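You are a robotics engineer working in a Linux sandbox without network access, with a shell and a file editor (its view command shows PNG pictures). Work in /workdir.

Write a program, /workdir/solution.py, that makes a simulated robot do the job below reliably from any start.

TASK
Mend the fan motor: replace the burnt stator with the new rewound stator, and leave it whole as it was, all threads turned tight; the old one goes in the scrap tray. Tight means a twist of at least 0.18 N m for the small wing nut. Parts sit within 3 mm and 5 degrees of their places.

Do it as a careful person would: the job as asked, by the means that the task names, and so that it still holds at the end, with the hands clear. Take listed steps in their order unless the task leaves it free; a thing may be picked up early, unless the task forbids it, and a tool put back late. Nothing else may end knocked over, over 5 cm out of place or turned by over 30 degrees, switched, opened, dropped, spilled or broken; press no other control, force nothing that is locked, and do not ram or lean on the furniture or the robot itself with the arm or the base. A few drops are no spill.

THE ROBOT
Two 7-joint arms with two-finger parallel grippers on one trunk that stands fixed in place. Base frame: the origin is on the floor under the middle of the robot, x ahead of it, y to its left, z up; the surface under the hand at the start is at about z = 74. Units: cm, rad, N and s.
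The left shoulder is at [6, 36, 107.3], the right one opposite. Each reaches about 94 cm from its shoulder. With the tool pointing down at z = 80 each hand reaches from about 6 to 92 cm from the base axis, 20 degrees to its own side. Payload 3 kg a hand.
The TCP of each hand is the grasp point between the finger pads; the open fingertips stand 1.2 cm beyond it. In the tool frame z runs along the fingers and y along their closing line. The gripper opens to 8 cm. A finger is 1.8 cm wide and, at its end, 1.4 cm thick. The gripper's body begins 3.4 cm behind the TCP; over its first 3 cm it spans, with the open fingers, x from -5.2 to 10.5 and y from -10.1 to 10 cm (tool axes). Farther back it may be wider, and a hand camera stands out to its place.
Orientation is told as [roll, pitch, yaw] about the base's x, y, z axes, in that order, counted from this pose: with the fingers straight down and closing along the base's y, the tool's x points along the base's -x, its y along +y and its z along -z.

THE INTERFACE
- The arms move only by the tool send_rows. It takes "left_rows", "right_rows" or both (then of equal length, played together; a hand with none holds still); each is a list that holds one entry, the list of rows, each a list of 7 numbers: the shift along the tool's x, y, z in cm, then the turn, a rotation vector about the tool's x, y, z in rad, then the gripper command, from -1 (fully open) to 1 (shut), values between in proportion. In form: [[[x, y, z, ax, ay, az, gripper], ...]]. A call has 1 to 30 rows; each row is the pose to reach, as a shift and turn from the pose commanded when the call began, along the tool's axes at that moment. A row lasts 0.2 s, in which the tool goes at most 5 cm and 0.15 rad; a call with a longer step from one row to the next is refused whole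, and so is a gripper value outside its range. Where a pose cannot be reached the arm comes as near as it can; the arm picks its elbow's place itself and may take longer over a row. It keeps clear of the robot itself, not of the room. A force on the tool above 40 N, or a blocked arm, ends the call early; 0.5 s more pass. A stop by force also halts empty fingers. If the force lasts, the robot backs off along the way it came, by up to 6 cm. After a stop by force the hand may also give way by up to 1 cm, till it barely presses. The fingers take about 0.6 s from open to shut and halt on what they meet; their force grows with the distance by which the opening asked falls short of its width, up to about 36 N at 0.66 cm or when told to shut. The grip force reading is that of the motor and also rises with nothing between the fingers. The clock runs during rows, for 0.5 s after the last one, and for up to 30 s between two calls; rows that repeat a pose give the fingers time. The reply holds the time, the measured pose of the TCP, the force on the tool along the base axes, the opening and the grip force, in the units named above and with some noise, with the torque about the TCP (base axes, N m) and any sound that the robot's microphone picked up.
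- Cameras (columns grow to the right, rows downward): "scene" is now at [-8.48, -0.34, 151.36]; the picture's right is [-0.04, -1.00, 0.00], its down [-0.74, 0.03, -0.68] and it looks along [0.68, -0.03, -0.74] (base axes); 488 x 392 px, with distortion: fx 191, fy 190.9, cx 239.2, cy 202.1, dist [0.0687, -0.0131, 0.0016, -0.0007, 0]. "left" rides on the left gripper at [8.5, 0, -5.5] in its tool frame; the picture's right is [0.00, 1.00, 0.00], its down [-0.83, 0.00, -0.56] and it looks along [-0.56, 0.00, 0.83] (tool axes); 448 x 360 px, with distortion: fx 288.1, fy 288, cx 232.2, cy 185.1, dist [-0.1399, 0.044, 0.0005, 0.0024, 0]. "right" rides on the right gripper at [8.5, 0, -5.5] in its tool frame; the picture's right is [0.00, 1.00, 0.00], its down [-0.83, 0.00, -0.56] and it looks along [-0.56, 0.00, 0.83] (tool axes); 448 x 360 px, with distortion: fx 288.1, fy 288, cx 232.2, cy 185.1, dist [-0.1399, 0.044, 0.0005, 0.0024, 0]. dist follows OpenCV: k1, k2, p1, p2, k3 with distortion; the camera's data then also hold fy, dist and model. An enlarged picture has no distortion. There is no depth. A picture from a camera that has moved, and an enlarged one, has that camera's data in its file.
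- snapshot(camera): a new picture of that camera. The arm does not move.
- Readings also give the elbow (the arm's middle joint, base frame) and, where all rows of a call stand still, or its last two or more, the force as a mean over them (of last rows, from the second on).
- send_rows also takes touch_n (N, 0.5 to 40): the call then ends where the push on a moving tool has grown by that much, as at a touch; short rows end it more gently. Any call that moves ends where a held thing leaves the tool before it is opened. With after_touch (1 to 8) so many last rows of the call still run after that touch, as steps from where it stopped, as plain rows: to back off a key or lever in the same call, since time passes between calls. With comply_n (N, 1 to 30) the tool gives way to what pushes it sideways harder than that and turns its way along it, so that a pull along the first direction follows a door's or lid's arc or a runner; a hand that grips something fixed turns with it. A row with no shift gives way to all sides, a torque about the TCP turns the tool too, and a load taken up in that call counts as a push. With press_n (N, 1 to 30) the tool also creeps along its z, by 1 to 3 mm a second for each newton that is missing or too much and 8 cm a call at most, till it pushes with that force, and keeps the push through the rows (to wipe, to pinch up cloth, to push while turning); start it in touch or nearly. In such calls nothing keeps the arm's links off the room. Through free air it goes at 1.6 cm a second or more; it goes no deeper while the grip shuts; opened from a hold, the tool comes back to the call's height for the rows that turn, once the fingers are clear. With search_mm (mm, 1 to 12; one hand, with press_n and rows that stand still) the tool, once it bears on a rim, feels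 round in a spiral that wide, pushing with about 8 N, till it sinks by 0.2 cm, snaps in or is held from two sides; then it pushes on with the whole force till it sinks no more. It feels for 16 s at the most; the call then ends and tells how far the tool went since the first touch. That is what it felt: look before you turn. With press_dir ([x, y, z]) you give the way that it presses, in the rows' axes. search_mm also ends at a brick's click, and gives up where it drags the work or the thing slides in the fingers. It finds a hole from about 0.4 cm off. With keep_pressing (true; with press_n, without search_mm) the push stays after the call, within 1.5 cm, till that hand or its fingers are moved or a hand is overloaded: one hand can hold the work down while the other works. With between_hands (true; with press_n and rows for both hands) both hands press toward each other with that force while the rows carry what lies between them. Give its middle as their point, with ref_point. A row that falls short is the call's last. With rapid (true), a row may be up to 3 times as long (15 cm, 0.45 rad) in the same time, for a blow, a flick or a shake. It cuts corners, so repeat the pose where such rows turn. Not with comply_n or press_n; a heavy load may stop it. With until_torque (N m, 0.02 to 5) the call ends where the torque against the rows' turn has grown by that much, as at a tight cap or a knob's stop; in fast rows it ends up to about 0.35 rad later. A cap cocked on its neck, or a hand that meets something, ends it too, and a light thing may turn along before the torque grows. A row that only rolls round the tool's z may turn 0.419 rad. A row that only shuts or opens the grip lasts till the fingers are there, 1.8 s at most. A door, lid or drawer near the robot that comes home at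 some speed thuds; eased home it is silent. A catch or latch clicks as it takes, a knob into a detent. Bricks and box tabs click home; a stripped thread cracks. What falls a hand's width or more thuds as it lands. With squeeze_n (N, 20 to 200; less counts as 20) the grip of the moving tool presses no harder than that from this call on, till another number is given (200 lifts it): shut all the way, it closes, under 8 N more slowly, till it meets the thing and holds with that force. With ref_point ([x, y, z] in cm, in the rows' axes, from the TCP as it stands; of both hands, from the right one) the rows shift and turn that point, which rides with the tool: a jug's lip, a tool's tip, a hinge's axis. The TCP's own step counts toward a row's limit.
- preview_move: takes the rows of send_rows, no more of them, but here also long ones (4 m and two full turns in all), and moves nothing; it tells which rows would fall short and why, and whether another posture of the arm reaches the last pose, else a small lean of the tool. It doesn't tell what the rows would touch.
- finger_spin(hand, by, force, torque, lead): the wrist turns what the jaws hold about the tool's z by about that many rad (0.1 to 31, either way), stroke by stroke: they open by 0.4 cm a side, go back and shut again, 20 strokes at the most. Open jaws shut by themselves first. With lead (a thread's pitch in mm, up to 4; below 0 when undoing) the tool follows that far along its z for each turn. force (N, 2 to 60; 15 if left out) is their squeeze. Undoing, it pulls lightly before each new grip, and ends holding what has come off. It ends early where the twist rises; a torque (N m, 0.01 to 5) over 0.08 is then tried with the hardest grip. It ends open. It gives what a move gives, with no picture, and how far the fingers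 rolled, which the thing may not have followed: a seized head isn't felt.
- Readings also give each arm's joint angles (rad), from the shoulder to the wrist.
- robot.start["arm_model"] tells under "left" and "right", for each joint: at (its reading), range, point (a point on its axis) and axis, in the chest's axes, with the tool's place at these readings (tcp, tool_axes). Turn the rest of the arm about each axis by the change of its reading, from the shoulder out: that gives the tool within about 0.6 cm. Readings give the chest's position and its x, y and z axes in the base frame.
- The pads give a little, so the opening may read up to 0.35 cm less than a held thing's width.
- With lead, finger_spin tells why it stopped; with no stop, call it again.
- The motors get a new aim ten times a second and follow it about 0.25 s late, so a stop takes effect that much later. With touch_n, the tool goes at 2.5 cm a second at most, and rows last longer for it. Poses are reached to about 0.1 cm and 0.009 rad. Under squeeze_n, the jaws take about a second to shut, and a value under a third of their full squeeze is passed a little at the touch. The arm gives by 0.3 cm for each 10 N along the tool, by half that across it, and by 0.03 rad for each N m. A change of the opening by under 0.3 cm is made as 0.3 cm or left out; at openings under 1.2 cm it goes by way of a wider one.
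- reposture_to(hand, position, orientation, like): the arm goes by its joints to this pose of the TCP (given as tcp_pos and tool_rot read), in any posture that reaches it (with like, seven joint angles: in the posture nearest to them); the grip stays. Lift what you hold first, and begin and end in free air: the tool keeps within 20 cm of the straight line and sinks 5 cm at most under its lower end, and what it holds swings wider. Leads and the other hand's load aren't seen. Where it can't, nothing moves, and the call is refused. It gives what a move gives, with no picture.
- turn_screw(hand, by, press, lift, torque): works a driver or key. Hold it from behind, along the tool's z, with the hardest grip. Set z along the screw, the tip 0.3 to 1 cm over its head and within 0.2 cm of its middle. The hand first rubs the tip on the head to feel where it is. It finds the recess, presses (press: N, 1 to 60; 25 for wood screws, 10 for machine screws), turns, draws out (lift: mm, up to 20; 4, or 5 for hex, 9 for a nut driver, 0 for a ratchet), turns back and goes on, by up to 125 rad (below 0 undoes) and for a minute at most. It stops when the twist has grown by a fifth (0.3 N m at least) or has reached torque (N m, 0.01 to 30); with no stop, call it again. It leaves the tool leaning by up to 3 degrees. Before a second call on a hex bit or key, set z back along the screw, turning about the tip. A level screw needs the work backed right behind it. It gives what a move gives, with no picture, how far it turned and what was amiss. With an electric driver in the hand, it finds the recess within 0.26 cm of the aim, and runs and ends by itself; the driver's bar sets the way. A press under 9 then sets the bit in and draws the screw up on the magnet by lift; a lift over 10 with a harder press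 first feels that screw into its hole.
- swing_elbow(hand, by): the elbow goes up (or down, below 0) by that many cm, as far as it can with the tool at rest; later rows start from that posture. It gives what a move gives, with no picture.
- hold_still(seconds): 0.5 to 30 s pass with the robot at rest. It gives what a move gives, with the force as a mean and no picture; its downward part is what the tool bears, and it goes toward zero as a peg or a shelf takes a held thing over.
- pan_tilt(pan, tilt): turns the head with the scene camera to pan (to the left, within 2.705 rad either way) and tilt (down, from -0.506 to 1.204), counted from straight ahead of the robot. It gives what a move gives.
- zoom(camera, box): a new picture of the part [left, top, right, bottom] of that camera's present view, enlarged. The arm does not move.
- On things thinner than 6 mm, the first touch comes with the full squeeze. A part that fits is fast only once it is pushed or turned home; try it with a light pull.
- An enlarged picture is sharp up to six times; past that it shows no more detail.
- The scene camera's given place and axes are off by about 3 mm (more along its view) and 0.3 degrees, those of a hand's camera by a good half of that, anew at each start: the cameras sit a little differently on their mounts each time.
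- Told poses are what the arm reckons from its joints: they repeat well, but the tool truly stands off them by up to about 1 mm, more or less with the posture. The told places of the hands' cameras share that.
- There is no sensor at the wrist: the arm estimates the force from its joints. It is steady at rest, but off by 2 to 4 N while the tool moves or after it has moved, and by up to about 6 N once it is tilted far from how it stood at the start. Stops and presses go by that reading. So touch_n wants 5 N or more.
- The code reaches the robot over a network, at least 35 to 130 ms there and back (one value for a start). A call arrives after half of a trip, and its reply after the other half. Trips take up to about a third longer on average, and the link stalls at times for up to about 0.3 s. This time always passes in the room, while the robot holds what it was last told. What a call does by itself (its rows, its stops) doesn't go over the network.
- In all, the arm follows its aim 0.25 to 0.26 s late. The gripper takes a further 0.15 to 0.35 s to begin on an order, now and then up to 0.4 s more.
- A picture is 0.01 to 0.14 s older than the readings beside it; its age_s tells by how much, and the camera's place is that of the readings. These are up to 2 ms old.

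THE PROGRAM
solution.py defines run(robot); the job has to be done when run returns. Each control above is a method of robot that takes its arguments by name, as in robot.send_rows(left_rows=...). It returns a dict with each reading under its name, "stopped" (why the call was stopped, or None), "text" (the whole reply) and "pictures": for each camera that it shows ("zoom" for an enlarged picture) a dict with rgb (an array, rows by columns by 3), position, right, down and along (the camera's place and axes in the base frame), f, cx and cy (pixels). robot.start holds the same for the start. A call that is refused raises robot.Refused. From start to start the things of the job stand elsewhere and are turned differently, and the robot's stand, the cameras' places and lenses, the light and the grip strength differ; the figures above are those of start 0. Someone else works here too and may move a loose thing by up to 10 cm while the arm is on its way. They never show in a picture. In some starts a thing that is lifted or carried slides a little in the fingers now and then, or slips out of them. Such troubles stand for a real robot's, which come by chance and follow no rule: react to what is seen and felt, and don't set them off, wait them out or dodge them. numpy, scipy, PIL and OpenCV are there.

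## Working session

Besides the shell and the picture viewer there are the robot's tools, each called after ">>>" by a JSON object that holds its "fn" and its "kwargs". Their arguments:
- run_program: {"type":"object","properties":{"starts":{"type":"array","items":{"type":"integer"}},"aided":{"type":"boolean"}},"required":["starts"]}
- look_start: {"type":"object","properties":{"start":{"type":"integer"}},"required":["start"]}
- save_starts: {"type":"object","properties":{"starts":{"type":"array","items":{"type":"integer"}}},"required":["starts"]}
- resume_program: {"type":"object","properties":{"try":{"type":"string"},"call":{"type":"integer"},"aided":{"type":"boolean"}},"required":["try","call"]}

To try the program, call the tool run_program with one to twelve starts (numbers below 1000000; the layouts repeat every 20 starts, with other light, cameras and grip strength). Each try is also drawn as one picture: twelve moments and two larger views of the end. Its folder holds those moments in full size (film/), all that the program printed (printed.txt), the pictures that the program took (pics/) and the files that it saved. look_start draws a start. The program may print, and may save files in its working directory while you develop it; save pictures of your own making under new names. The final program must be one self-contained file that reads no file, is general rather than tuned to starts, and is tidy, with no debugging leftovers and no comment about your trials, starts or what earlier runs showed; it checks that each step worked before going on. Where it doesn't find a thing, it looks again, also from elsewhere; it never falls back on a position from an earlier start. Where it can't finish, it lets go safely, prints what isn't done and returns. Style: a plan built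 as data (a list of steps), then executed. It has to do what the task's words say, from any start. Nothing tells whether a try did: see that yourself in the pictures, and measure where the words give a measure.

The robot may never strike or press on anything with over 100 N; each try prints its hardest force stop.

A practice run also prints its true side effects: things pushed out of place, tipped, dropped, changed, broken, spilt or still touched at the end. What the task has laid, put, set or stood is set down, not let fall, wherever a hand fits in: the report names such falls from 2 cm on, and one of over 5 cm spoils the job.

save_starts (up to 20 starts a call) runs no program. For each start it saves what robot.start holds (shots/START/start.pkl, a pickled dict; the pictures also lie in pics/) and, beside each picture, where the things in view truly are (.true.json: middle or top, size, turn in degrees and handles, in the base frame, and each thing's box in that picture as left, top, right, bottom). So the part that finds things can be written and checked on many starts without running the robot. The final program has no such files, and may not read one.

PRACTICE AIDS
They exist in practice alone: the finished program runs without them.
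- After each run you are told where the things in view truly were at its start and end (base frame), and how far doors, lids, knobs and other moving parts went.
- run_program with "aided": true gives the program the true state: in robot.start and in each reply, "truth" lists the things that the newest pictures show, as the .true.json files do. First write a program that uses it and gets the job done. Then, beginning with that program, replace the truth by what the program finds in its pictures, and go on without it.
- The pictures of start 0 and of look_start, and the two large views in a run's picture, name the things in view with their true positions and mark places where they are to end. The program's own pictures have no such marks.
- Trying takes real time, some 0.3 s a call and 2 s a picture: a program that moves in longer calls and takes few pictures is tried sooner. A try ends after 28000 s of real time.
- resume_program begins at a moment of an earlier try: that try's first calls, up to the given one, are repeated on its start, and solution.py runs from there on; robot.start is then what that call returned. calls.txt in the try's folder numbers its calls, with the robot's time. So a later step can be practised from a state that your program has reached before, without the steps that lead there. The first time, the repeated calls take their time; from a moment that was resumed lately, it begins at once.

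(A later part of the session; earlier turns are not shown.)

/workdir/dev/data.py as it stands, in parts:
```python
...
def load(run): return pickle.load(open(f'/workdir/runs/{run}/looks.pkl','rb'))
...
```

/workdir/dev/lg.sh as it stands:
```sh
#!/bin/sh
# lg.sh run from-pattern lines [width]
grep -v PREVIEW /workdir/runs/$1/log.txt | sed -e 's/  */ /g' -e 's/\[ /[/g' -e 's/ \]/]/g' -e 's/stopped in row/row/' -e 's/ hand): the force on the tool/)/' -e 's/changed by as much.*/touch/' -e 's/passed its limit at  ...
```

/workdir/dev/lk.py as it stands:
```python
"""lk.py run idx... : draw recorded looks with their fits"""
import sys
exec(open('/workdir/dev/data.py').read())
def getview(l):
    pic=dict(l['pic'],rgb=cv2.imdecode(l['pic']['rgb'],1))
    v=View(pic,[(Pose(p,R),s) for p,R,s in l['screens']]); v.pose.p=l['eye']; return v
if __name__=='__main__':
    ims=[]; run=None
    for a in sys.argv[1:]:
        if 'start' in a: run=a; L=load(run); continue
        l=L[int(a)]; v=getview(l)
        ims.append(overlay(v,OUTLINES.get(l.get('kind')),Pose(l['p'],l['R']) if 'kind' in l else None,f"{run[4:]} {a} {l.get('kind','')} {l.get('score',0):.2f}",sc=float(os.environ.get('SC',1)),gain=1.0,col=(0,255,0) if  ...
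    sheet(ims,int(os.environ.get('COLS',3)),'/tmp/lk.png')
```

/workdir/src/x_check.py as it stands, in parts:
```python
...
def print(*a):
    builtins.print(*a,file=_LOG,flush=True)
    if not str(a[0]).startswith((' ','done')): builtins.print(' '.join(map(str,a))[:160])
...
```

```bash
cd /workdir && ls runs/030_start22 | head; awk 'NR>=268 && NR<=292' runs/030_start22/calls.txt | cut -c1-200; grep -h "limit at" runs/02[5-8]*/log.txt runs/030*/log.txt | cut -c1-200 | head -30; python - <<'EOF'
import pickle
L=pickle.load(open('/workdir/runs/030_start22/looks.pkl','rb'))
for k in range(66,77):
    print(k,L[k]['clock'],[(t['name'][:9],t['centre'],t['yaw'],t['tilt']) for t in L[k]['truth'] if t['name'] in('burnt stator','motor housing')])
EOF
```

```text
calls.txt
film
film.png
log.txt
looks.pkl
pics
printed.txt
solution.py
states.pkl
268 370.0 s send_rows
269 374.0 s send_rows
270 378.6 s send_rows
271 380.1 s send_rows
272 383.2 s send_rows
273 385.2 s send_rows
274 385.9 s send_rows
275 387.4 s send_rows
276 388.2 s send_rows
277 390.2 s send_rows
278 394.1 s send_rows
279 394.2 s zoom
280 399.8 s send_rows
281 399.8 s zoom
282 401.0 s send_rows
283 402.5 s send_rows
284 403.3 s send_rows
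285 405.0 s send_rows
286 410.3 s send_rows
287 410.4 s zoom
288 415.9 s send_rows
289 415.9 s zoom
290 421.5 s send_rows
291 421.6 s zoom
292 427.2 s send_rows
      308.7 l [] p=[48.49  9.95 82.62] yaw=94.7 F=[1.5 2.4 2.9] Tz=-0.19 w=3.39 stopped in row 6 (right hand): the force on the tool passed its limit at 40 N (the readings are from after the
      313.1 l [] p=[48.51  9.83 83.46] yaw=96.2 F=[ 2.9  1.8 -3. ] Tz=-0.3 w=3.39 stopped in row 11 (right hand): the force on the tool passed its limit at 40 N (the readings are from after th
      317.5 l [] p=[48.51  9.74 84.34] yaw=96.0 F=[2.4 1.5 0.1] Tz=-0.24 w=3.33 stopped in row 11 (right hand): the force on the tool passed its limit at 40 N (the readings are from after th
      321.9 l [] p=[48.53  9.63 85.18] yaw=96.4 F=[1.7 3.1 0.7] Tz=-0.07 w=3.33 stopped in row 11 (right hand): the force on the tool passed its limit at 40 N (the readings are from after th
      327.1 l [] p=[48.52  9.57 86.48] yaw=95.7 F=[3.7 0.7 0.5] Tz=-0.32 w=3.33 stopped in row 15 (right hand): the force on the tool passed its limit at 44 N (the readings are from after th
      331.6 l [] p=[48.54  9.53 87.28] yaw=95.3 F=[2.2 1.3 2.1] Tz=-0.07 w=3.33 stopped in row 11 (right hand): the force on the tool passed its limit at 40 N (the readings are from after th
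      336.7 l [] p=[48.5   9.52 88.57] yaw=94.1 F=[ 2.4  2.  -0.1] Tz=-0.1 w=3.33 stopped in row 14 (right hand): the force on the tool passed its limit at 40 N (the readings are from after th
      341.0 l [] p=[48.49  9.45 89.36] yaw=92.9 F=[3.3 1.  2.7] Tz=-0.26 w=3.33 stopped in row 10 (right hand): the force on the tool passed its limit at 40 N (the readings are from after th
      314.1 l [] p=[63.17  9.99 82.43] yaw=89.7 F=[-1.2  0.1 -1. ] Tz=-0.29 w=3.35 stopped in row 6 (right hand): the force on the tool passed its limit at 40 N (the readings are from after the
      326.4 l [] p=[63.19  9.82 86.76] yaw=96.0 F=[ 1.5  0.9 -0.1] Tz=-0.35 w=3.33 stopped in row 3 (right hand): the force on the tool passed its limit at 40 N (the readings are from after the
      330.9 l [] p=[63.17  9.72 87.44] yaw=94.9 F=[1.7 3.1 0.5] Tz=-0.64 w=3.33 stopped in row 11 (right hand): the force on the tool passed its limit at 40 N (the readings are from after th
      1091.7 l [] p=[70.35 12.13 85.06] yaw=-53.2 F=[0.3 0.1 2.2] Tz=-0.32 w=0.81 stopped in row 4 (left hand): the force on the tool passed its limit at 46 N (the readings are from after the 
screw on first nut: the left arm stopped: stopped in row 4 (left hand): the force on the tool passed its limit at 46 N (the readings are from 
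      361.1 l [] p=[48.59 10.01 83.5 ] yaw=94.0 F=[ 4.   1.6 -2.4] Tz=-0.11 w=3.33 stopped in row 7 (right hand): the force on the tool passed its limit at 40 N (the readings are from after the
      365.0 l [] p=[48.47  9.97 83.64] yaw=89.0 F=[ 4.8  1.7 -1.9] Tz=-0.23 w=3.33 stopped in row 8 (right hand): the force on the tool passed its limit at 40 N (the readings are from after the
      435.0 l [] p=[48.54  9.89 83.66] yaw=84.1 F=[2.8 2.6 1.2] Tz=-0.24 w=3.33 stopped in row 5 (right hand): the force on the tool passed its limit at 40 N (the readings are from after the
      472.8 r [] p=[48.65  5.76 82.  ] yaw=89.8 F=[-1.7 -1.2  1.5] Tz=0.14 w=0.0 stopped in row 2 (right hand): the force on the tool passed its limit at 40 N (the readings are from after the
pull off bearing: the right arm stopped: stopped in row 2 (right hand): the force on the tool passed its limit at 40 N (the readings are from
      511.3 l [] p=[48.53  9.98 84.03] yaw=84.4 F=[1.9 5.  0.8] Tz=-0.1 w=3.33 stopped in row 13 (right hand): the force on the tool passed its limit at 40 N (the readings are from after th
      589.1 l [] p=[48.54 10.02 84.4 ] yaw=87.7 F=[ 2.5  3.5 -0.6] Tz=-0.12 w=3.33 stopped in row 14 (right hand): the force on the tool passed its limit at 40 N (the readings are from after th
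      664.5 l [] p=[48.51  9.99 84.43] yaw=90.3 F=[2.4 3.1 2.1] Tz=0.04 w=3.33 stopped in row 6 (right hand): the force on the tool passed its limit at 40 N (the readings are from after the
      669.0 l [] p=[48.52  9.97 84.73] yaw=94.1 F=[ 3.5  1.8 -1.3] Tz=-0.22 w=3.33 stopped in row 11 (right hand): the force on the tool passed its limit at 40 N (the readings are from after th
      673.3 l [] p=[48.51  9.91 84.96] yaw=91.7 F=[2.4 2.5 0.6] Tz=-0.07 w=3.33 stopped in row 10 (right hand): the force on the tool passed its limit at 40 N (the readings are from after th
      678.5 l [] p=[48.47  9.92 85.46] yaw=96.2 F=[ 3.8  2.9 -0.5] Tz=-0.17 w=3.33 stopped in row 15 (right hand): the force on the tool passed its limit at 40 N (the readings are from after th
      687.5 l [] p=[48.54  9.95 86.69] yaw=95.5 F=[ 4.7  2.3 -4.5] Tz=-0.31 w=3.33 stopped in row 7 (right hand): the force on the tool passed its limit at 40 N (the readings are from after the
      692.0 l [] p=[48.54  9.95 87.03] yaw=92.7 F=[ 3.6  2.6 -2.8] Tz=-0.21 w=3.33 stopped in row 12 (right hand): the force on the tool passed its limit at 40 N (the readings are from after th
      698.5 l [] p=[48.51  9.95 87.88] yaw=83.8 F=[ 5.1  3.  -0.5] Tz=-0.19 w=3.33 stopped in row 21 (right hand): the force on the tool passed its limit at 40 N (the readings are from after th
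      383.2 l [] p=[63.76 10.   82.85] yaw=84.7 F=[ 0.5  1.2 -2.4] Tz=-0.38 w=3.33 stopped in row 17 (right hand): the force on the tool passed its limit at 40 N (the readings are from after th
      463.6 l [] p=[63.65 10.11 82.76] yaw=94.7 F=[0.3 1.1 0. ] Tz=-0.36 w=3.33 stopped in row 6 (right hand): the force on the tool passed its limit at 40 N (the readings are from after the
      468.7 l [] p=[63.74 10.03 83.2 ] yaw=87.5 F=[-1.2  2.5 -0.7] Tz=-0.43 w=3.33 stopped in row 14 (right hand): the force on the tool passed its limit at 40 N (the readings are from after th
66 356.3 [('burnt sta', [53.5, 5.0, 82.8], -89.0, 0), ('motor hou', [53.5, 5.0, 80.0], -89.0, 0)]
67 365.4 [('burnt sta', [53.5, 5.0, 82.8], -89.0, 0), ('motor hou', [53.5, 5.0, 80.0], -89.0, 0)]
68 394.1 [('burnt sta', [53.5, 4.8, 82.9], -84.0, 2), ('motor hou', [53.5, 5.0, 80.0], -89.0, 0)]
69 399.8 [('burnt sta', [53.4, 4.8, 83.0], -62.0, 2), ('motor hou', [53.4, 5.0, 80.0], -89.0, 0)]
70 410.3 [('burnt sta', [53.4, 4.9, 83.0], -58.0, 2), ('motor hou', [53.5, 5.1, 80.0], -89.0, 0)]
71 415.9 [('burnt sta', [53.6, 4.7, 82.9], -52.0, 1), ('motor hou', [53.6, 4.8, 80.0], -90.0, 0)]
72 421.5 [('burnt sta', [53.4, 4.6, 83.1], -45.0, 2), ('motor hou', [53.5, 4.8, 80.0], -90.0, 0)]
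73 427.2 [('burnt sta', [53.5, 4.8, 83.0], -42.0, 1), ('motor hou', [53.5, 4.8, 80.0], -90.0, 0)]
74 432.6 [('burnt sta', [53.5, 4.7, 83.1], -35.0, 1), ('motor hou', [53.5, 4.9, 80.0], -90.0, 0)]
75 438.9 [('burnt sta', [53.5, 4.9, 82.8], -28.0, 0), ('motor hou', [53.5, 4.9, 80.0], -90.0, 0)]
76 445.1 [('burnt sta', [53.5, 4.9, 82.8], -28.0, 0), ('motor hou', [53.5, 4.9, 80.0], -90.0, 0)]
```

```bash
cd /workdir && dev/lg.sh 030_start24 'done: 19' 22; echo; dev/lg.sh 030_start25 'done: 1 ' 22; echo; dev/lg.sh 030_start25 'done: 5 ' 6; echo;  dev/lg.sh 030_start23 'done: 7 ' 5; for s in 21 23 24 25; do echo == $s; grep -E 'measure.*(NONE|BAD)' runs/030_start$s/log.txt | sed 's/  */ /g' | cut -c1-170; done
```

```text
done: 19 fit cover t=673.1 calls=474
 choose second nut left yaw -82 -> [-4.46 6.64 83.1] yaw -111 0.0s
 #122 683.4 l nut ok 0.68 p=[46.29 22.68 73.99] yaw 8 tilt 0.4 d=[0.02 -0.03 0.04] w=4.58 ERR [-0.01 -0.02 -0.01] yaw 0.8 tt 0
 #123 685.1 l nut ok 0.65 p=[46.27 22.72 73.99] yaw 8 tilt 0.6 d=[-0.02 0.04 0.] w=4.58 ERR [-0.03 0.02 -0.01] yaw 0.8 tt 0
 #124 691.6 l nut ok 0.62 p=[46.24 22.75 77.01] yaw 7 tilt 0.8 d=[0.04 -0.06 -0.03] w=3.33 ERR [0.04 -0.05 0.01] yaw 0.4 tt 0
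 #125 695.6 l cover ok 0.80 p=[63.39 5.33 79.19] yaw 4 tilt 0.2 d=[-0.08 0.04 -0.01] w=3.33 ERR [-0.08 -0.01 -0.01] yaw 0.1 tt 0
 #126 696.7 l stud ok 0.65 p=[58.94 11.96 82.47] yaw 4 tilt 0.0 d=[0.04 0.01 -0.03] w=3.33
 #127 700.6 l nut ok 0.63 p=[58.97 12. 84.37] yaw -21 tilt 0.5 d=[0.01 0.02 0.02] w=3.33 ERR [-0.03 -0. -0.01] yaw -0.5 tt 0
 702.3 l touch_n=7 p=[59.01 11.99 85.65] yaw=-111.2 F=[-1.5 -1.2 1.1] w=3.33 row 5 (left) touch
 704.5 l press_n=10 p=[58.94 11.97 85.05] yaw=-111.2 F=[0.2 -1.8 -0.5] w=3.33 row 3 (left hand): it sank and bears again, or is held from two sides; the comm
 #128 704.5 l nut ok 0.58 p=[58.93 11.91 83.04] yaw -21 tilt 1.0 d=[-0.01 -0.04 -0.04] w=3.33 ERR [0.03 -0.09 -0.06] yaw -0.4 tt 0
 #129 707.8 l nut ok 0.72 p=[58.92 11.96 83.06] yaw -21 tilt 0.3 d=[-0.01 0.05 0.02] w=4.61 ERR [0.02 -0.04 -0.04] yaw 0.0 tt 0
 #130 710.9 l cover ok 0.72 p=[63.44 5.31 79.2] yaw 4 tilt 0.1 d=[0.05 -0.02 0.] w=4.61 ERR [-0.03 -0.04 0.] yaw -0.5 tt 0
 #131 710.9 l nut ok 0.57 p=[58.99 12. 83.1] yaw -21 tilt 0.1 d=[-0.03 0.03 0.3] w=4.61 ERR [0.09 0. 0.] yaw -0.4 tt 0
 #132 732.8 l cover ok 0.71 p=[63.45 5.32 79.23] yaw 4 tilt 0.1 d=[0.02 0.01 0.03] w=4.64 ERR [-0.02 -0.01 0.03] yaw -0.2 tt 0
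 #133 732.8 l nut NONE 0.34 p=[58.99 12.19 82.85] yaw 178 tilt 0.1 d=[-0. 0.23 0.05] w=4.64 ERR [0.09 0.19 0.32] yaw 5.8 tt 0
 #135 736.8 l spot nut NONE 0.27 p=[75.63 30.46 74.91] yaw 84 tilt 114.8 d=[0.83 -2.54 0.91] w=8.0 ERR [15.92 18.38 -8.89] yaw -87.7 tt 0 BAD
 #136 736.8 l nut ok 0.48 p=[59. 11.96 83.25] yaw -7 tilt 2.4 d=[0. -0. 0.1] w=8.0 ERR [0.1 -0.04 0.72] yaw 0.8 tt 0 BAD
 #137 736.8 l spot nut ok 0.50 p=[65.82 4.56 83.46] yaw 90 tilt 107.7 d=[-2.22 -3.41 0.77] w=8.0 ERR [6.12 -7.13 -0.24] yaw -81.5 tt 0 BAD
 #138 736.8 l spot nut ok 0.43 p=[65.47 7.62 83.36] yaw 53 tilt 90.2 d=[2.01 -3. 0.68] w=8.0 ERR [5.97 -5.05 -0.06] yaw 61.2 tt 0 BAD
 #139 736.8 l spot nut ok 0.44 p=[59.03 11.93 82.7] yaw 173 tilt 3.0 d=[0.16 3.96 0.01] w=8.0 ERR [0.13 -0.07 0.17] yaw 0.6 tt 0
 #140 736.8 l spot nut NONE 0.36 p=[61.06 5.52 83.55] yaw -134 tilt 110.2 d=[2.2 2.86 0.86] w=8.0 ERR [2.98 -6.67 -0.19] yaw 54.4 tt 0 BAD

done: 1 discover leaflet t=8.6 calls=10
 #7 8.6 s spot cover ok 0.49 p=[58.05 -5.06 78.83] yaw 0 tilt 0.6 d=[1.13 -0.32 -0.37] 0.5s ERR [-0.4 -0.05 -0.38] yaw 0.1 tt 0 BAD
 #8 8.6 s spot cover ok 0.50 p=[57.98 -5.05 78.89] yaw 0 tilt 0.7 d=[-10.14 0.06 -0.31] 0.5s ERR [-0.47 -0.04 -0.32] yaw 0.1 tt 0 BAD
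 #9 8.6 s spot cover NONE 0.25 p=[59.34 16.8 79.23] yaw 82 tilt 5.1 d=[-2.43 -0.85 0.03] 0.5s ERR [0.09 22.94 -0.06] yaw -37.8 tt 0 BAD
 #10 8.6 s spot cover NONE 0.21 p=[58.47 -34.9 79.58] yaw 73 tilt 4.0 d=[-0.69 0.44 0.38] 0.5s ERR [-0.49 -28.99 0.34] yaw -46.9 tt 0 BAD
 #11 8.6 s spot cover NONE 0.19 p=[78.41 59.81 79.46] yaw 77 tilt 1.5 d=[8.07 7.45 0.26] 0.5s ERR [19.19 65.77 0.24] yaw -43.0 tt 0 BAD
 #12 8.6 s spot cover NONE 0.16 p=[79.56 -58.74 78.89] yaw 5 tilt 0.4 d=[5.1 -2.5 -0.31] 0.5s ERR [21.07 -53.66 -0.3] yaw 4.7 tt 0 BAD
 #13 8.6 s spot cover NONE 0.21 p=[77.63 -60.55 79.04] yaw 5 tilt 11.8 d=[-6.16 -1.7 -0.16] 0.5s ERR [19.65 -55.5 -0.4] yaw 4.7 tt 0 BAD
 #14 18.8 r cover ok 0.57 p=[58.54 -4.99 79.24] yaw -0 tilt 0.1 d=[0.56 0.06 0.04] w=7.99 ERR [0.06 0.01 0.04] yaw -0.1 tt 0
 #15 18.8 r capacitor NONE 0.42 p=[58.5 -5.14 84.62] yaw -130 tilt 0.8 d=[-0.04 -0.16 0.38] w=7.99 ERR [-0.18 0.07 0.47] yaw -10.1 tt 2 BAD
survey motor: the capacitor is not seen
 #17 27.4 s spot cover ok 0.50 p=[58.01 -5.06 78.88] yaw 0 tilt 0.7 d=[1.48 -0.32 -0.36] 0.5s ERR [-0.43 -0.05 -0.33] yaw 0.2 tt 0 BAD
 #18 27.4 s spot cover ok 0.48 p=[57.92 -5.05 78.96] yaw 120 tilt 0.8 d=[-9.81 0.06 -0.28] 0.4s ERR [-1.91 0.76 -0.23] yaw 0.1 tt 0 BAD
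 #19 27.4 s spot cover NONE 0.26 p=[59.08 16.81 79.33] yaw 85 tilt 2.9 d=[-2.67 -0.85 0.09] 0.5s ERR [-0.19 22.85 0.08] yaw -35.2 tt 0 BAD
 #20 27.4 s spot cover NONE 0.21 p=[56.81 -36.07 79.49] yaw 93 tilt 8.7 d=[-2.71 -0.73 0.25] 0.5s ERR [-2.3 -30.31 0.33] yaw -27.0 tt 0 BAD
 #21 27.4 s spot cover NONE 0.20 p=[78.55 59.96 79.32] yaw 8 tilt 1.2 d=[8.22 7.6 0.08] 0.5s ERR [20.1 65.15 0.11] yaw 8.4 tt 0 BAD
 #22 27.4 s spot cover NONE 0.26 p=[77.69 -60.69 78.92] yaw -1 tilt 11.4 d=[3.62 -4.46 -0.32] 0.5s ERR [19.66 -55.52 -0.5] yaw -1.0 tt 0 BAD
 #23 27.4 s spot cover NONE 0.21 p=[77.38 -60.21 78.89] yaw 110 tilt 11.8 d=[-6.4 -1.73 -0.35] 0.4s ERR [18.18 -54.31 -0.31] yaw -9.8 tt 0 BAD
 #24 36.0 r cover ok 0.59 p=[58.55 -5.03 79.2] yaw -0 tilt 0.1 d=[0.54 0.03 -0.04] w=7.99 ERR [0.08 -0.03 0.01] yaw -0.1 tt 0
 #25 36.0 r capacitor NONE 0.47 p=[60.05 -7.73 84.09] yaw 179 tilt 1.3 d=[1.5 -2.7 -0.11] w=7.99 ERR [0.68 -1.23 -0.11] yaw -61.1 tt 2 BAD
survey motor: the capacitor is not seen
 #27 43.9 s spot cover ok 0.50 p=[58.07 -5.07 78.81] yaw 120 tilt 0.6 d=[0.79 -0.34 -0.4] 0.5s ERR [-1.78 0.74 -0.39] yaw 0.2 tt 0 BAD

done: 5 take off capacitor t=93.3 calls=87
 #49 97.2 l cover ok 0.77 p=[58.49 -5.07 79.24] yaw 4 tilt 0.2 d=[-0.07 -0.06 0.05] w=4.59 ERR [0.01 -0.01 0.04] yaw 4.2 tt 0
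 #50 97.2 l nut NONE 0.22 p=[54.35 1.53 82.39] yaw 56 tilt 0.0 d=[0.36 -0.02 -0.4] w=4.59 ERR [-0.15 -0.37 -0.11] yaw -34.0 tt 0
 #52 108.8 l spot nut NONE 0.32 p=[59.26 15.59 74.61] yaw 147 tilt 88.2 d=[-0.34 -0.61 0.62] w=7.99 ERR [5.56 14.1 -8.76] yaw 56.8 tt 0 BAD
 #53 108.8 l spot nut NONE 0.37 p=[66.42 14.08 74.56] yaw 172 tilt 83.6 d=[0.42 1.48 0.57] w=7.99 ERR [11.62 13.02 -8.74] yaw 82.4 tt 0 BAD
 #54 108.8 l spot nut ok 0.43 p=[70.14 -31.07 74.73] yaw -35 tilt 86.6 d=[-1.86 0.73 0.73] w=7.99 ERR [16.17 -19.89 -8.62] yaw 54.7 tt 0 BAD

done: 7 slacken first nut t=109.4 calls=90
 #33 113.0 r cover ok 0.74 p=[58.57 -5.07 79.17] yaw 5 tilt 0.1 d=[0.07 0.08 0.] w=4.63 ERR [0.1 0.02 -0.03] yaw 5.2 tt 0
 #34 113.0 r nut NONE 0.28 p=[55.44 -12.23 83.19] yaw 5 tilt 0.0 d=[0.22 0.11 0.41] w=4.63 ERR [0.94 -0.33 0.69] yaw -84.7 tt 0 BAD
 #36 117.2 r spot nut ok 0.39 p=[56.81 18.01 75.7] yaw 88 tilt 179.1 d=[0.01 1.01 1.72] w=8.0 ERR [2.29 16.1 -8.6] yaw 61.3 tt 0 BAD
 #37 117.2 r spot nut ok 0.55 p=[67.19 19.42 75.73] yaw -107 tilt 177.3 d=[1.59 2.03 1.76] w=8.0 ERR [12.7 17.48 -8.57] yaw 45.9 tt 0 BAD
== 21
== 23
 #34 113.0 r measure nut NONE 0.28 p=[ 55.44 -12.23 83.19] yaw 5 tilt 0.0 d=[0.22 0.11 0.41] 0.4s w=4.63 ERR [ 0.94 -0.33 0.69] yaw -84.7 truetilt 0 BAD
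 #39 117.2 r measure nut ok 0.46 p=[ 54.52 -12.02 82.98] yaw 90 tilt 2.2 d=[-0.7 0.32 -0.15] 0.3s w=8.0 ERR [ 0.02 -0.12 0.48] yaw -0.5 truetilt 0 BAD
== 24
 #34 69.7 l measure nut ok 0.38 p=[59.14 11.52 82.36] yaw 60 tilt 0.1 d=[ 0.29 -0.01 -0.44] 0.4s w=4.58 ERR [-0.36 -0.38 -0.14] yaw -30.2 truetilt 0 BAD
 #133 732.8 l measure nut NONE 0.34 p=[58.99 12.19 82.85] yaw 178 tilt 0.1 d=[-0. 0.23 0.05] 0.3s w=4.64 ERR [0.09 0.19 0.32] yaw 5.8 truetilt 0
 #136 736.8 l measure nut ok 0.48 p=[59. 11.96 83.25] yaw -7 tilt 2.4 d=[ 0. -0. 0.1] 0.3s w=8.0 ERR [ 0.1 -0.04 0.72] yaw 0.8 truetilt 0 BAD
== 25
 #15 18.8 r measure capacitor NONE 0.42 p=[58.5 -5.14 84.62] yaw -130 tilt 0.8 d=[-0.04 -0.16 0.38] 1.3s w=7.99 ERR [-0.18 0.07 0.47] yaw -10.1 truetilt 2 BAD
 #25 36.0 r measure capacitor NONE 0.47 p=[60.05 -7.73 84.09] yaw 179 tilt 1.3 d=[ 1.5 -2.7 -0.11] 1.2s w=7.99 ERR [ 0.68 -1.23 -0.11] yaw -61.1 truetilt 2 BAD
 #50 97.2 l measure nut NONE 0.22 p=[54.35 1.53 82.39] yaw 56 tilt 0.0 d=[ 0.36 -0.02 -0.4 ] 0.4s w=4.59 ERR [-0.15 -0.37 -0.11] yaw -34.0 truetilt 0
 #55 108.8 l measure nut ok 0.46 p=[54.5 1.89 83.03] yaw 89 tilt 3.2 d=[ 0.5 0.34 -0.12] 0.3s w=7.99 ERR [-0. -0.01 0.53] yaw -1.0 truetilt 0 BAD
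 #95 373.9 l measure cover ok 0.59 p=[58.78 -5.53 79.22] yaw -4 tilt 1.5 d=[ 0.23 -0.51 0.03] 0.1s w=4.59 ERR [ 0.32 -0.76 -0.41] yaw -4.2 truetilt 5 BAD
 #96 373.9 l measure nut ok 0.46 p=[54.72 1.46 83.14] yaw 21 tilt 0.1 d=[-0.57 -0.21 0.35] 0.4s w=4.59 ERR [ 0.22 -0.34 -0.48] yaw -5.1 truetilt 5 BAD
```

```bash
cd /workdir && python dev/lk.py 030_start20 27 28 36 29 30 35 40 41 42
```

```text
(no output)
```

View /tmp/lk.png

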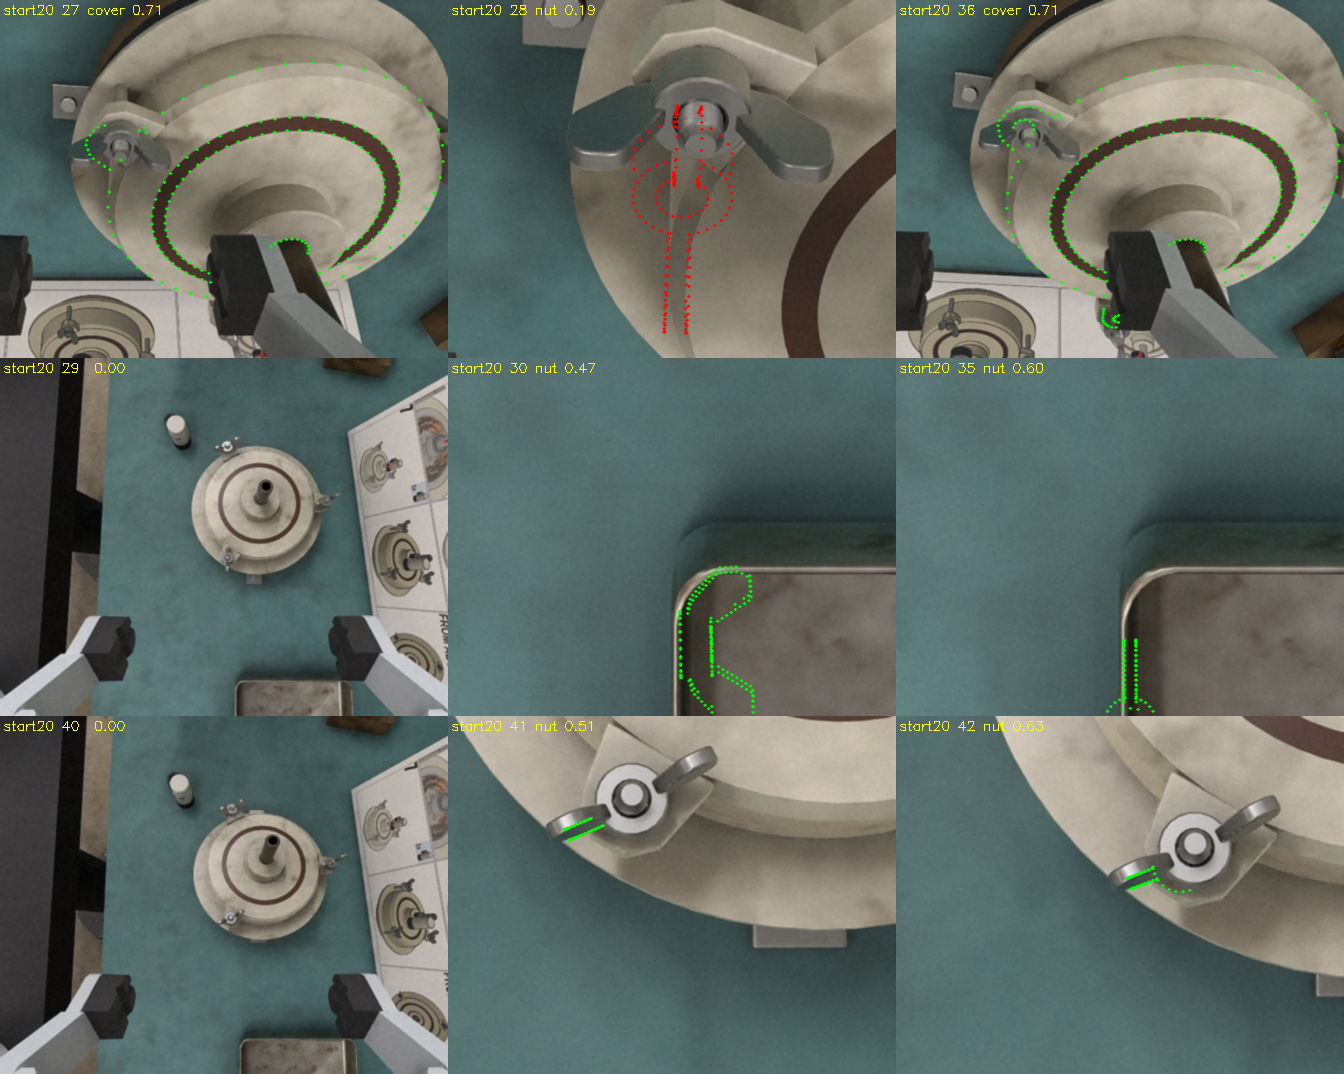

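```bash
cd /workdir && python dev/lk.py 030_start24 133 131 34 030_start25 15 25 50 030_start22 79 030_start20 26 030_start24 126; dev/lg.sh 030_start25 'done: 10 ' 60 | grep -v spot | head -30;  dev/lg.sh 030_start25 'done: 19 ' 22 | grep -v spot; dev/lg.sh 030_start23 'done: 20 ' 16
```

```text
done: 10 unscrew first nut t=312.8 calls=233
 choose second nut left yaw -60 -> [-13. 17.5 73.99] yaw -60 0.1s
 #82 322.9 l nut ok 0.57 p=[54.48 1.87 82.54] yaw 27 tilt 0.4 d=[-0. 0.04 0.03] w=4.56 ERR [-0.02 -0.03 0.04] yaw -0.3 tt 0
 #83 324.6 l nut ok 0.62 p=[54.47 1.83 82.53] yaw 27 tilt 0.5 d=[-0.01 -0.04 -0.01] w=4.56 ERR [-0.03 -0.07 0.03] yaw -0.3 tt 0
 332.5 l [] p=[54.55 2. 88.18] yaw=-63.1 F=[0.2 0.4 -0.1] w=0.0 row 3 (left hand): the held thing left the tool; the commanded pose is now the 
unscrew second nut: the second nut slipped in the fingers
 #88 343.6 l nut ok 0.58 p=[54.45 1.75 83.52] yaw 26 tilt 5.6 d=[-0.04 -0.13 0.38] w=7.99 ERR [-0.05 -0.05 -0.11] yaw 0.3 tt 5
 #95 373.9 l cover ok 0.59 p=[58.78 -5.53 79.22] yaw -4 tilt 1.5 d=[0.23 -0.51 0.03] w=4.59 ERR [0.32 -0.76 -0.41] yaw -4.2 tt 5 BAD
 #96 373.9 l nut ok 0.46 p=[54.72 1.46 83.14] yaw 21 tilt 0.1 d=[-0.57 -0.21 0.35] w=4.59 ERR [0.22 -0.34 -0.48] yaw -5.1 tt 5 BAD
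 380.2 l [] p=[52.83 0.5 84.66] yaw=-58.4 F=[-2.6 0.6 -1.2] w=0.78 row 12 (left) LIMIT 55 N
unscrew second nut: the left arm stopped: row 12 (left) LIMIT 55 N
 #97 383.8 l cover ok 0.64 p=[58.87 -5.18 79.21] yaw -5 tilt 0.3 d=[0.09 0.35 0.02] w=4.59 ERR [-0.01 -0.07 0.01] yaw -3.0 tt 0
 #98 383.8 l nut ok 0.51 p=[55.19 1.99 82.71] yaw 118 tilt 0.2 d=[-0.3 -0.08 -0.08] w=4.59 ERR [-0.01 -0.01 0.11] yaw 0.3 tt 0
 #99 392.3 l cover ok 0.70 p=[58.87 -5.17 79.21] yaw -6 tilt 0.2 d=[-0. 0. 0.02] w=4.62 ERR [-0.01 -0.07 0.01] yaw -3.7 tt 0
 #100 392.3 l nut ok 0.56 p=[55.22 1.98 82.72] yaw -5 tilt 0.1 d=[-0.35 -0.13 -0.08] w=4.62 ERR [0.02 -0.02 0.02] yaw 0.3 tt 0
 #101 400.8 l cover ok 0.68 p=[58.85 -5.17 79.21] yaw -6 tilt 0.2 d=[-0.01 0. 0.02] w=4.56 ERR [-0.02 -0.07 0.01] yaw -3.9 tt 0
 #102 400.8 l nut ok 0.55 p=[55.2 1.97 82.82] yaw -4 tilt 0.1 d=[-0.39 -0.16 0.03] w=4.56 ERR [-0. -0.03 0.02] yaw -0.3 tt 0
 #103 409.0 l cover ok 0.70 p=[58.85 -5.15 79.2] yaw -2 tilt 0.2 d=[-0. 0.02 0.01] w=4.56 ERR [-0.02 0. 0.] yaw -0.2 tt 0
 #104 409.0 l nut ok 0.62 p=[55.15 1.97 82.87] yaw -6 tilt 0.1 d=[0.02 0.05 0.08] w=4.56 ERR [-0.05 -0.03 -0.03] yaw -0.4 tt 0
unscrew second nut: the second nut does not come up its stud
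 #105 413.2 l cover ok 0.67 p=[58.85 -5.17 79.2] yaw 0 tilt 0.3 d=[0. -0.01 0.01] w=4.56 ERR [-0.02 0.02 0.] yaw 2.1 tt 0
 #106 413.2 l nut ok 0.60 p=[55.18 1.96 82.89] yaw -6 tilt 0.1 d=[0.34 0.2 0.1] w=4.56 ERR [-0.02 -0.04 -0.01] yaw -0.2 tt 0
 #107 421.4 l cover ok 0.64 p=[58.84 -5.16 79.2] yaw -2 tilt 0.2 d=[-0.02 0.01 0.01] w=4.62 ERR [-0.04 -0. 0.01] yaw -0.2 tt 0
 #108 421.4 l nut ok 0.64 p=[55.14 1.96 82.97] yaw -10 tilt 0.1 d=[0.03 0.04 0.18] w=4.62 ERR [0.04 -0.04 -0.03] yaw -0.2 tt 0
 430.2 l [] p=[55.2 1.97 87.34] yaw=-100.2 F=[0.3 0.1 0.4] w=0.0 row 2 (left hand): the held thing left the tool; the commanded pose is now the 
unscrew second nut: the second nut slipped in the fingers
 #113 442.7 l nut ok 0.56 p=[54.85 2.13 82.91] yaw -12 tilt 0.9 d=[-0.26 0.22 -0.23] w=7.96 ERR [-0.05 -0.07 -0.09] yaw 0.3 tt 0
 #120 472.6 l cover ok 0.70 p=[58.59 -4.88 79.2] yaw -2 tilt 0.2 d=[-0.25 0.28 0.01] w=4.56 ERR [0.02 -0.03 0.01] yaw -0.3 tt 0
 #121 472.6 l nut ok 0.68 p=[54.9 2.13 83.01] yaw -12 tilt 0.1 d=[0.03 -0.07 0.22] w=4.56 ERR [-0. -0.07 0.01] yaw 0.4 tt 0
 #122 480.6 l cover ok 0.64 p=[58.59 -4.88 79.21] yaw -2 tilt 0.2 d=[-0. 0. 0.02] w=4.56 ERR [0.01 -0.02 0.02] yaw 0.1 tt 0
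done: 19 fit cover t=867.0 calls=622
 choose second nut left yaw -98 -> [-3.69 7.1 83.09] yaw -118 0.0s
 #190 876.4 l nut ok 0.65 p=[45.6 12.66 74.01] yaw -8 tilt 0.6 d=[-0.02 0.02 0.02] w=4.49 ERR [0. -0.04 0.01] yaw -0.1 tt 0
 #191 878.1 l nut ok 0.65 p=[45.62 12.67 74.01] yaw -9 tilt 0.7 d=[0.02 0.01 -0.01] w=4.49 ERR [0.02 -0.03 0.01] yaw -0.6 tt 0
 #192 886.0 l nut ok 0.61 p=[45.6 12.57 76.97] yaw -9 tilt 0.2 d=[0.04 -0.07 -0.05] w=3.33 ERR [-0. -0.13 -0.03] yaw -0.7 tt 0
 #193 889.3 l cover ok 0.81 p=[58.66 -4.65 79.23] yaw -3 tilt 0.1 d=[-0. -0.01 0.04] w=3.33 ERR [-0.02 -0.09 0.03] yaw -0.5 tt 0
 #194 890.6 l stud ok 0.64 p=[54.92 2.4 82.51] yaw -3 tilt 0.0 d=[-0.05 -0.05 0.02] w=3.33
 #195 894.5 l nut ok 0.59 p=[54.85 2.45 84.29] yaw -27 tilt 0.6 d=[-0.01 -0.01 -0.02] w=3.33 ERR [-0.05 -0.15 -0.03] yaw -0.5 tt 0
 #196 898.4 l nut ok 0.59 p=[54.93 2.37 84.27] yaw -28 tilt 0.6 d=[0. -0. -0.] w=3.33 ERR [-0.07 -0.13 -0.03] yaw 0.2 tt 0
 900.3 l touch_n=7 p=[54.96 2.46 85.08] yaw=-117.8 F=[-0.4 -0.4 0.1] w=3.33 row 4 (left) touch
 #197 902.4 l nut ok 0.66 p=[54.93 2.38 83.06] yaw -28 tilt 0.5 d=[0.03 0.02 0.04] w=4.62 ERR [0.03 -0.02 -0.04] yaw 0.4 tt 0
 #198 905.5 l cover ok 0.68 p=[58.7 -4.63 79.22] yaw -3 tilt 0.2 d=[0.04 0.02 0.03] w=4.62 ERR [-0.07 -0.08 0.02] yaw 0.3 tt 0
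 #199 905.5 l nut ok 0.55 p=[54.97 2.42 83.12] yaw -28 tilt 0.0 d=[-0.07 -0.06 0.33] w=4.62 ERR [0.07 0.02 0.02] yaw 0.2 tt 0
 #200 927.1 l cover ok 0.72 p=[58.68 -4.64 79.2] yaw -3 tilt 0.2 d=[-0.02 -0.01 0.] w=4.56 ERR [0.01 -0.09 -0.01] yaw -0.5 tt 0
 #201 927.1 l nut ok 0.45 p=[54.77 2.41 82.73] yaw 168 tilt 0.1 d=[-0.22 -0.05 -0.06] w=4.56 ERR [-0.13 0.01 0.21] yaw 0.2 tt 0
 959.0 l [] p=[54.68 2.73 85.21] yaw=22.3 F=[-2.6 0.5 0.8] w=0.0 row 1 (left hand): the held thing left the tool; the commanded pose is now the 
 WRENCH second nut 0.14 -36:-0.03 -28:0.11 -20:0.13 -12:0.18 -36:0.19 -60:0.11 -84:0.07 -108:0.08 -133:0.36 -158:0.20
screw on second nut: the left arm stopped: row 1 (left hand): the held thing left the tool; the commanded pose is now the measured o
 #202 963.4 l cover ok 0.71 p=[58.64 -4.73 79.2] yaw -2 tilt 0.1 d=[-0.04 -0.09 0.01] w=4.59 ERR [-0.03 -0.07 0.] yaw -0.1 tt 0
 #203 963.4 l nut ok 0.50 p=[54.81 2.38 82.52] yaw -157 tilt 0.0 d=[-0.07 0.04 -0.27] w=4.59 ERR [-0.09 -0.02 0.02] yaw -0.3 tt 0
 WRENCH second nut 0.03 -1:0.22 7:0.22 15:0.09 22:0.01 3:0.12 -17:0.11
done: 20 screw on second nut t=978.5 calls=714
done: 20 screw on second nut t=853.9 calls=590
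 choose first nut right yaw -30 -> [8. 0.07 83.07] yaw -55 0.0s
 #158 863.9 r nut ok 0.61 p=[43.32 -7.9 73.96] yaw 60 tilt 0.4 d=[-0.03 -0.06 0.] w=4.56 ERR [0.02 -0.1 -0.04] yaw -0.1 tt 0
 #159 865.6 r nut ok 0.59 p=[43.32 -7.87 73.95] yaw 60 tilt 0.5 d=[-0.01 0.02 -0.] w=4.56 ERR [0.02 -0.07 -0.05] yaw 0.0 tt 0
 #160 872.2 r nut ok 0.59 p=[43.32 -7.9 77.07] yaw 59 tilt 0.1 d=[0.06 0. 0.08] w=3.31 ERR [0.12 -0.1 -0.03] yaw -1.0 tt 0
 #161 878.0 r cover ok 0.84 p=[58.32 -5.42 79.2] yaw 0 tilt 0.2 d=[0.06 -0.02 0.03] w=3.31 ERR [0.05 -0.11 0.] yaw 0.1 tt 0
 #162 879.1 r stud ok 0.60 p=[66.3 -5.27 82.47] yaw 0 tilt 0.0 d=[-0.02 0.14 -0.] w=3.31
 #163 883.1 r nut ok 0.64 p=[66.33 -5.31 84.28] yaw 35 tilt 1.2 d=[-0.01 0.01 0.] w=3.31 ERR [0.13 -0.11 -0.04] yaw -1.9 tt 0
 885.0 r touch_n=7 p=[66.33 -5.29 84.95] yaw=-53.8 F=[-0.2 -0.7 -1.5] w=3.31 row 4 (right) touch
 #164 887.3 r nut ok 0.62 p=[66.31 -5.28 83.04] yaw 37 tilt 0.3 d=[-0.03 0.02 -0.] w=4.6 ERR [0.01 -0.08 -0.06] yaw -0.5 tt 0
 #165 890.4 r cover ok 0.83 p=[58.34 -5.35 79.18] yaw 0 tilt 0.5 d=[0.01 0.07 0.01] w=4.6 ERR [0.09 -0.05 -0.03] yaw 0.3 tt 0
 #166 890.4 r nut ok 0.63 p=[66.37 -5.21 83.06] yaw 37 tilt 0.1 d=[0.03 0.1 0.29] w=4.6 ERR [0.07 -0.01 -0.04] yaw -0.4 tt 0
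 #167 912.4 r cover ok 0.80 p=[58.35 -5.32 79.17] yaw 0 tilt 0.1 d=[0.01 0.03 -0.] w=4.63 ERR [0.07 -0.01 -0.03] yaw 0.2 tt 0
 #168 912.4 r nut ok 0.49 p=[66.2 -5.43 82.8] yaw -125 tilt 0.1 d=[-0.14 -0.13 0.02] w=4.63 ERR [-0.1 -0.23 0.27] yaw 0.1 tt 0
 WRENCH first nut 0.14 30:0.12 39:0.03 47:0.15 55:0.16 30:-0.01 5:-0.03 -20:0.01 -44:0.11 -70:0.08 -95:0.00
screw on first nut: the right arm fell short by 1.4 cm and 2 degrees
```

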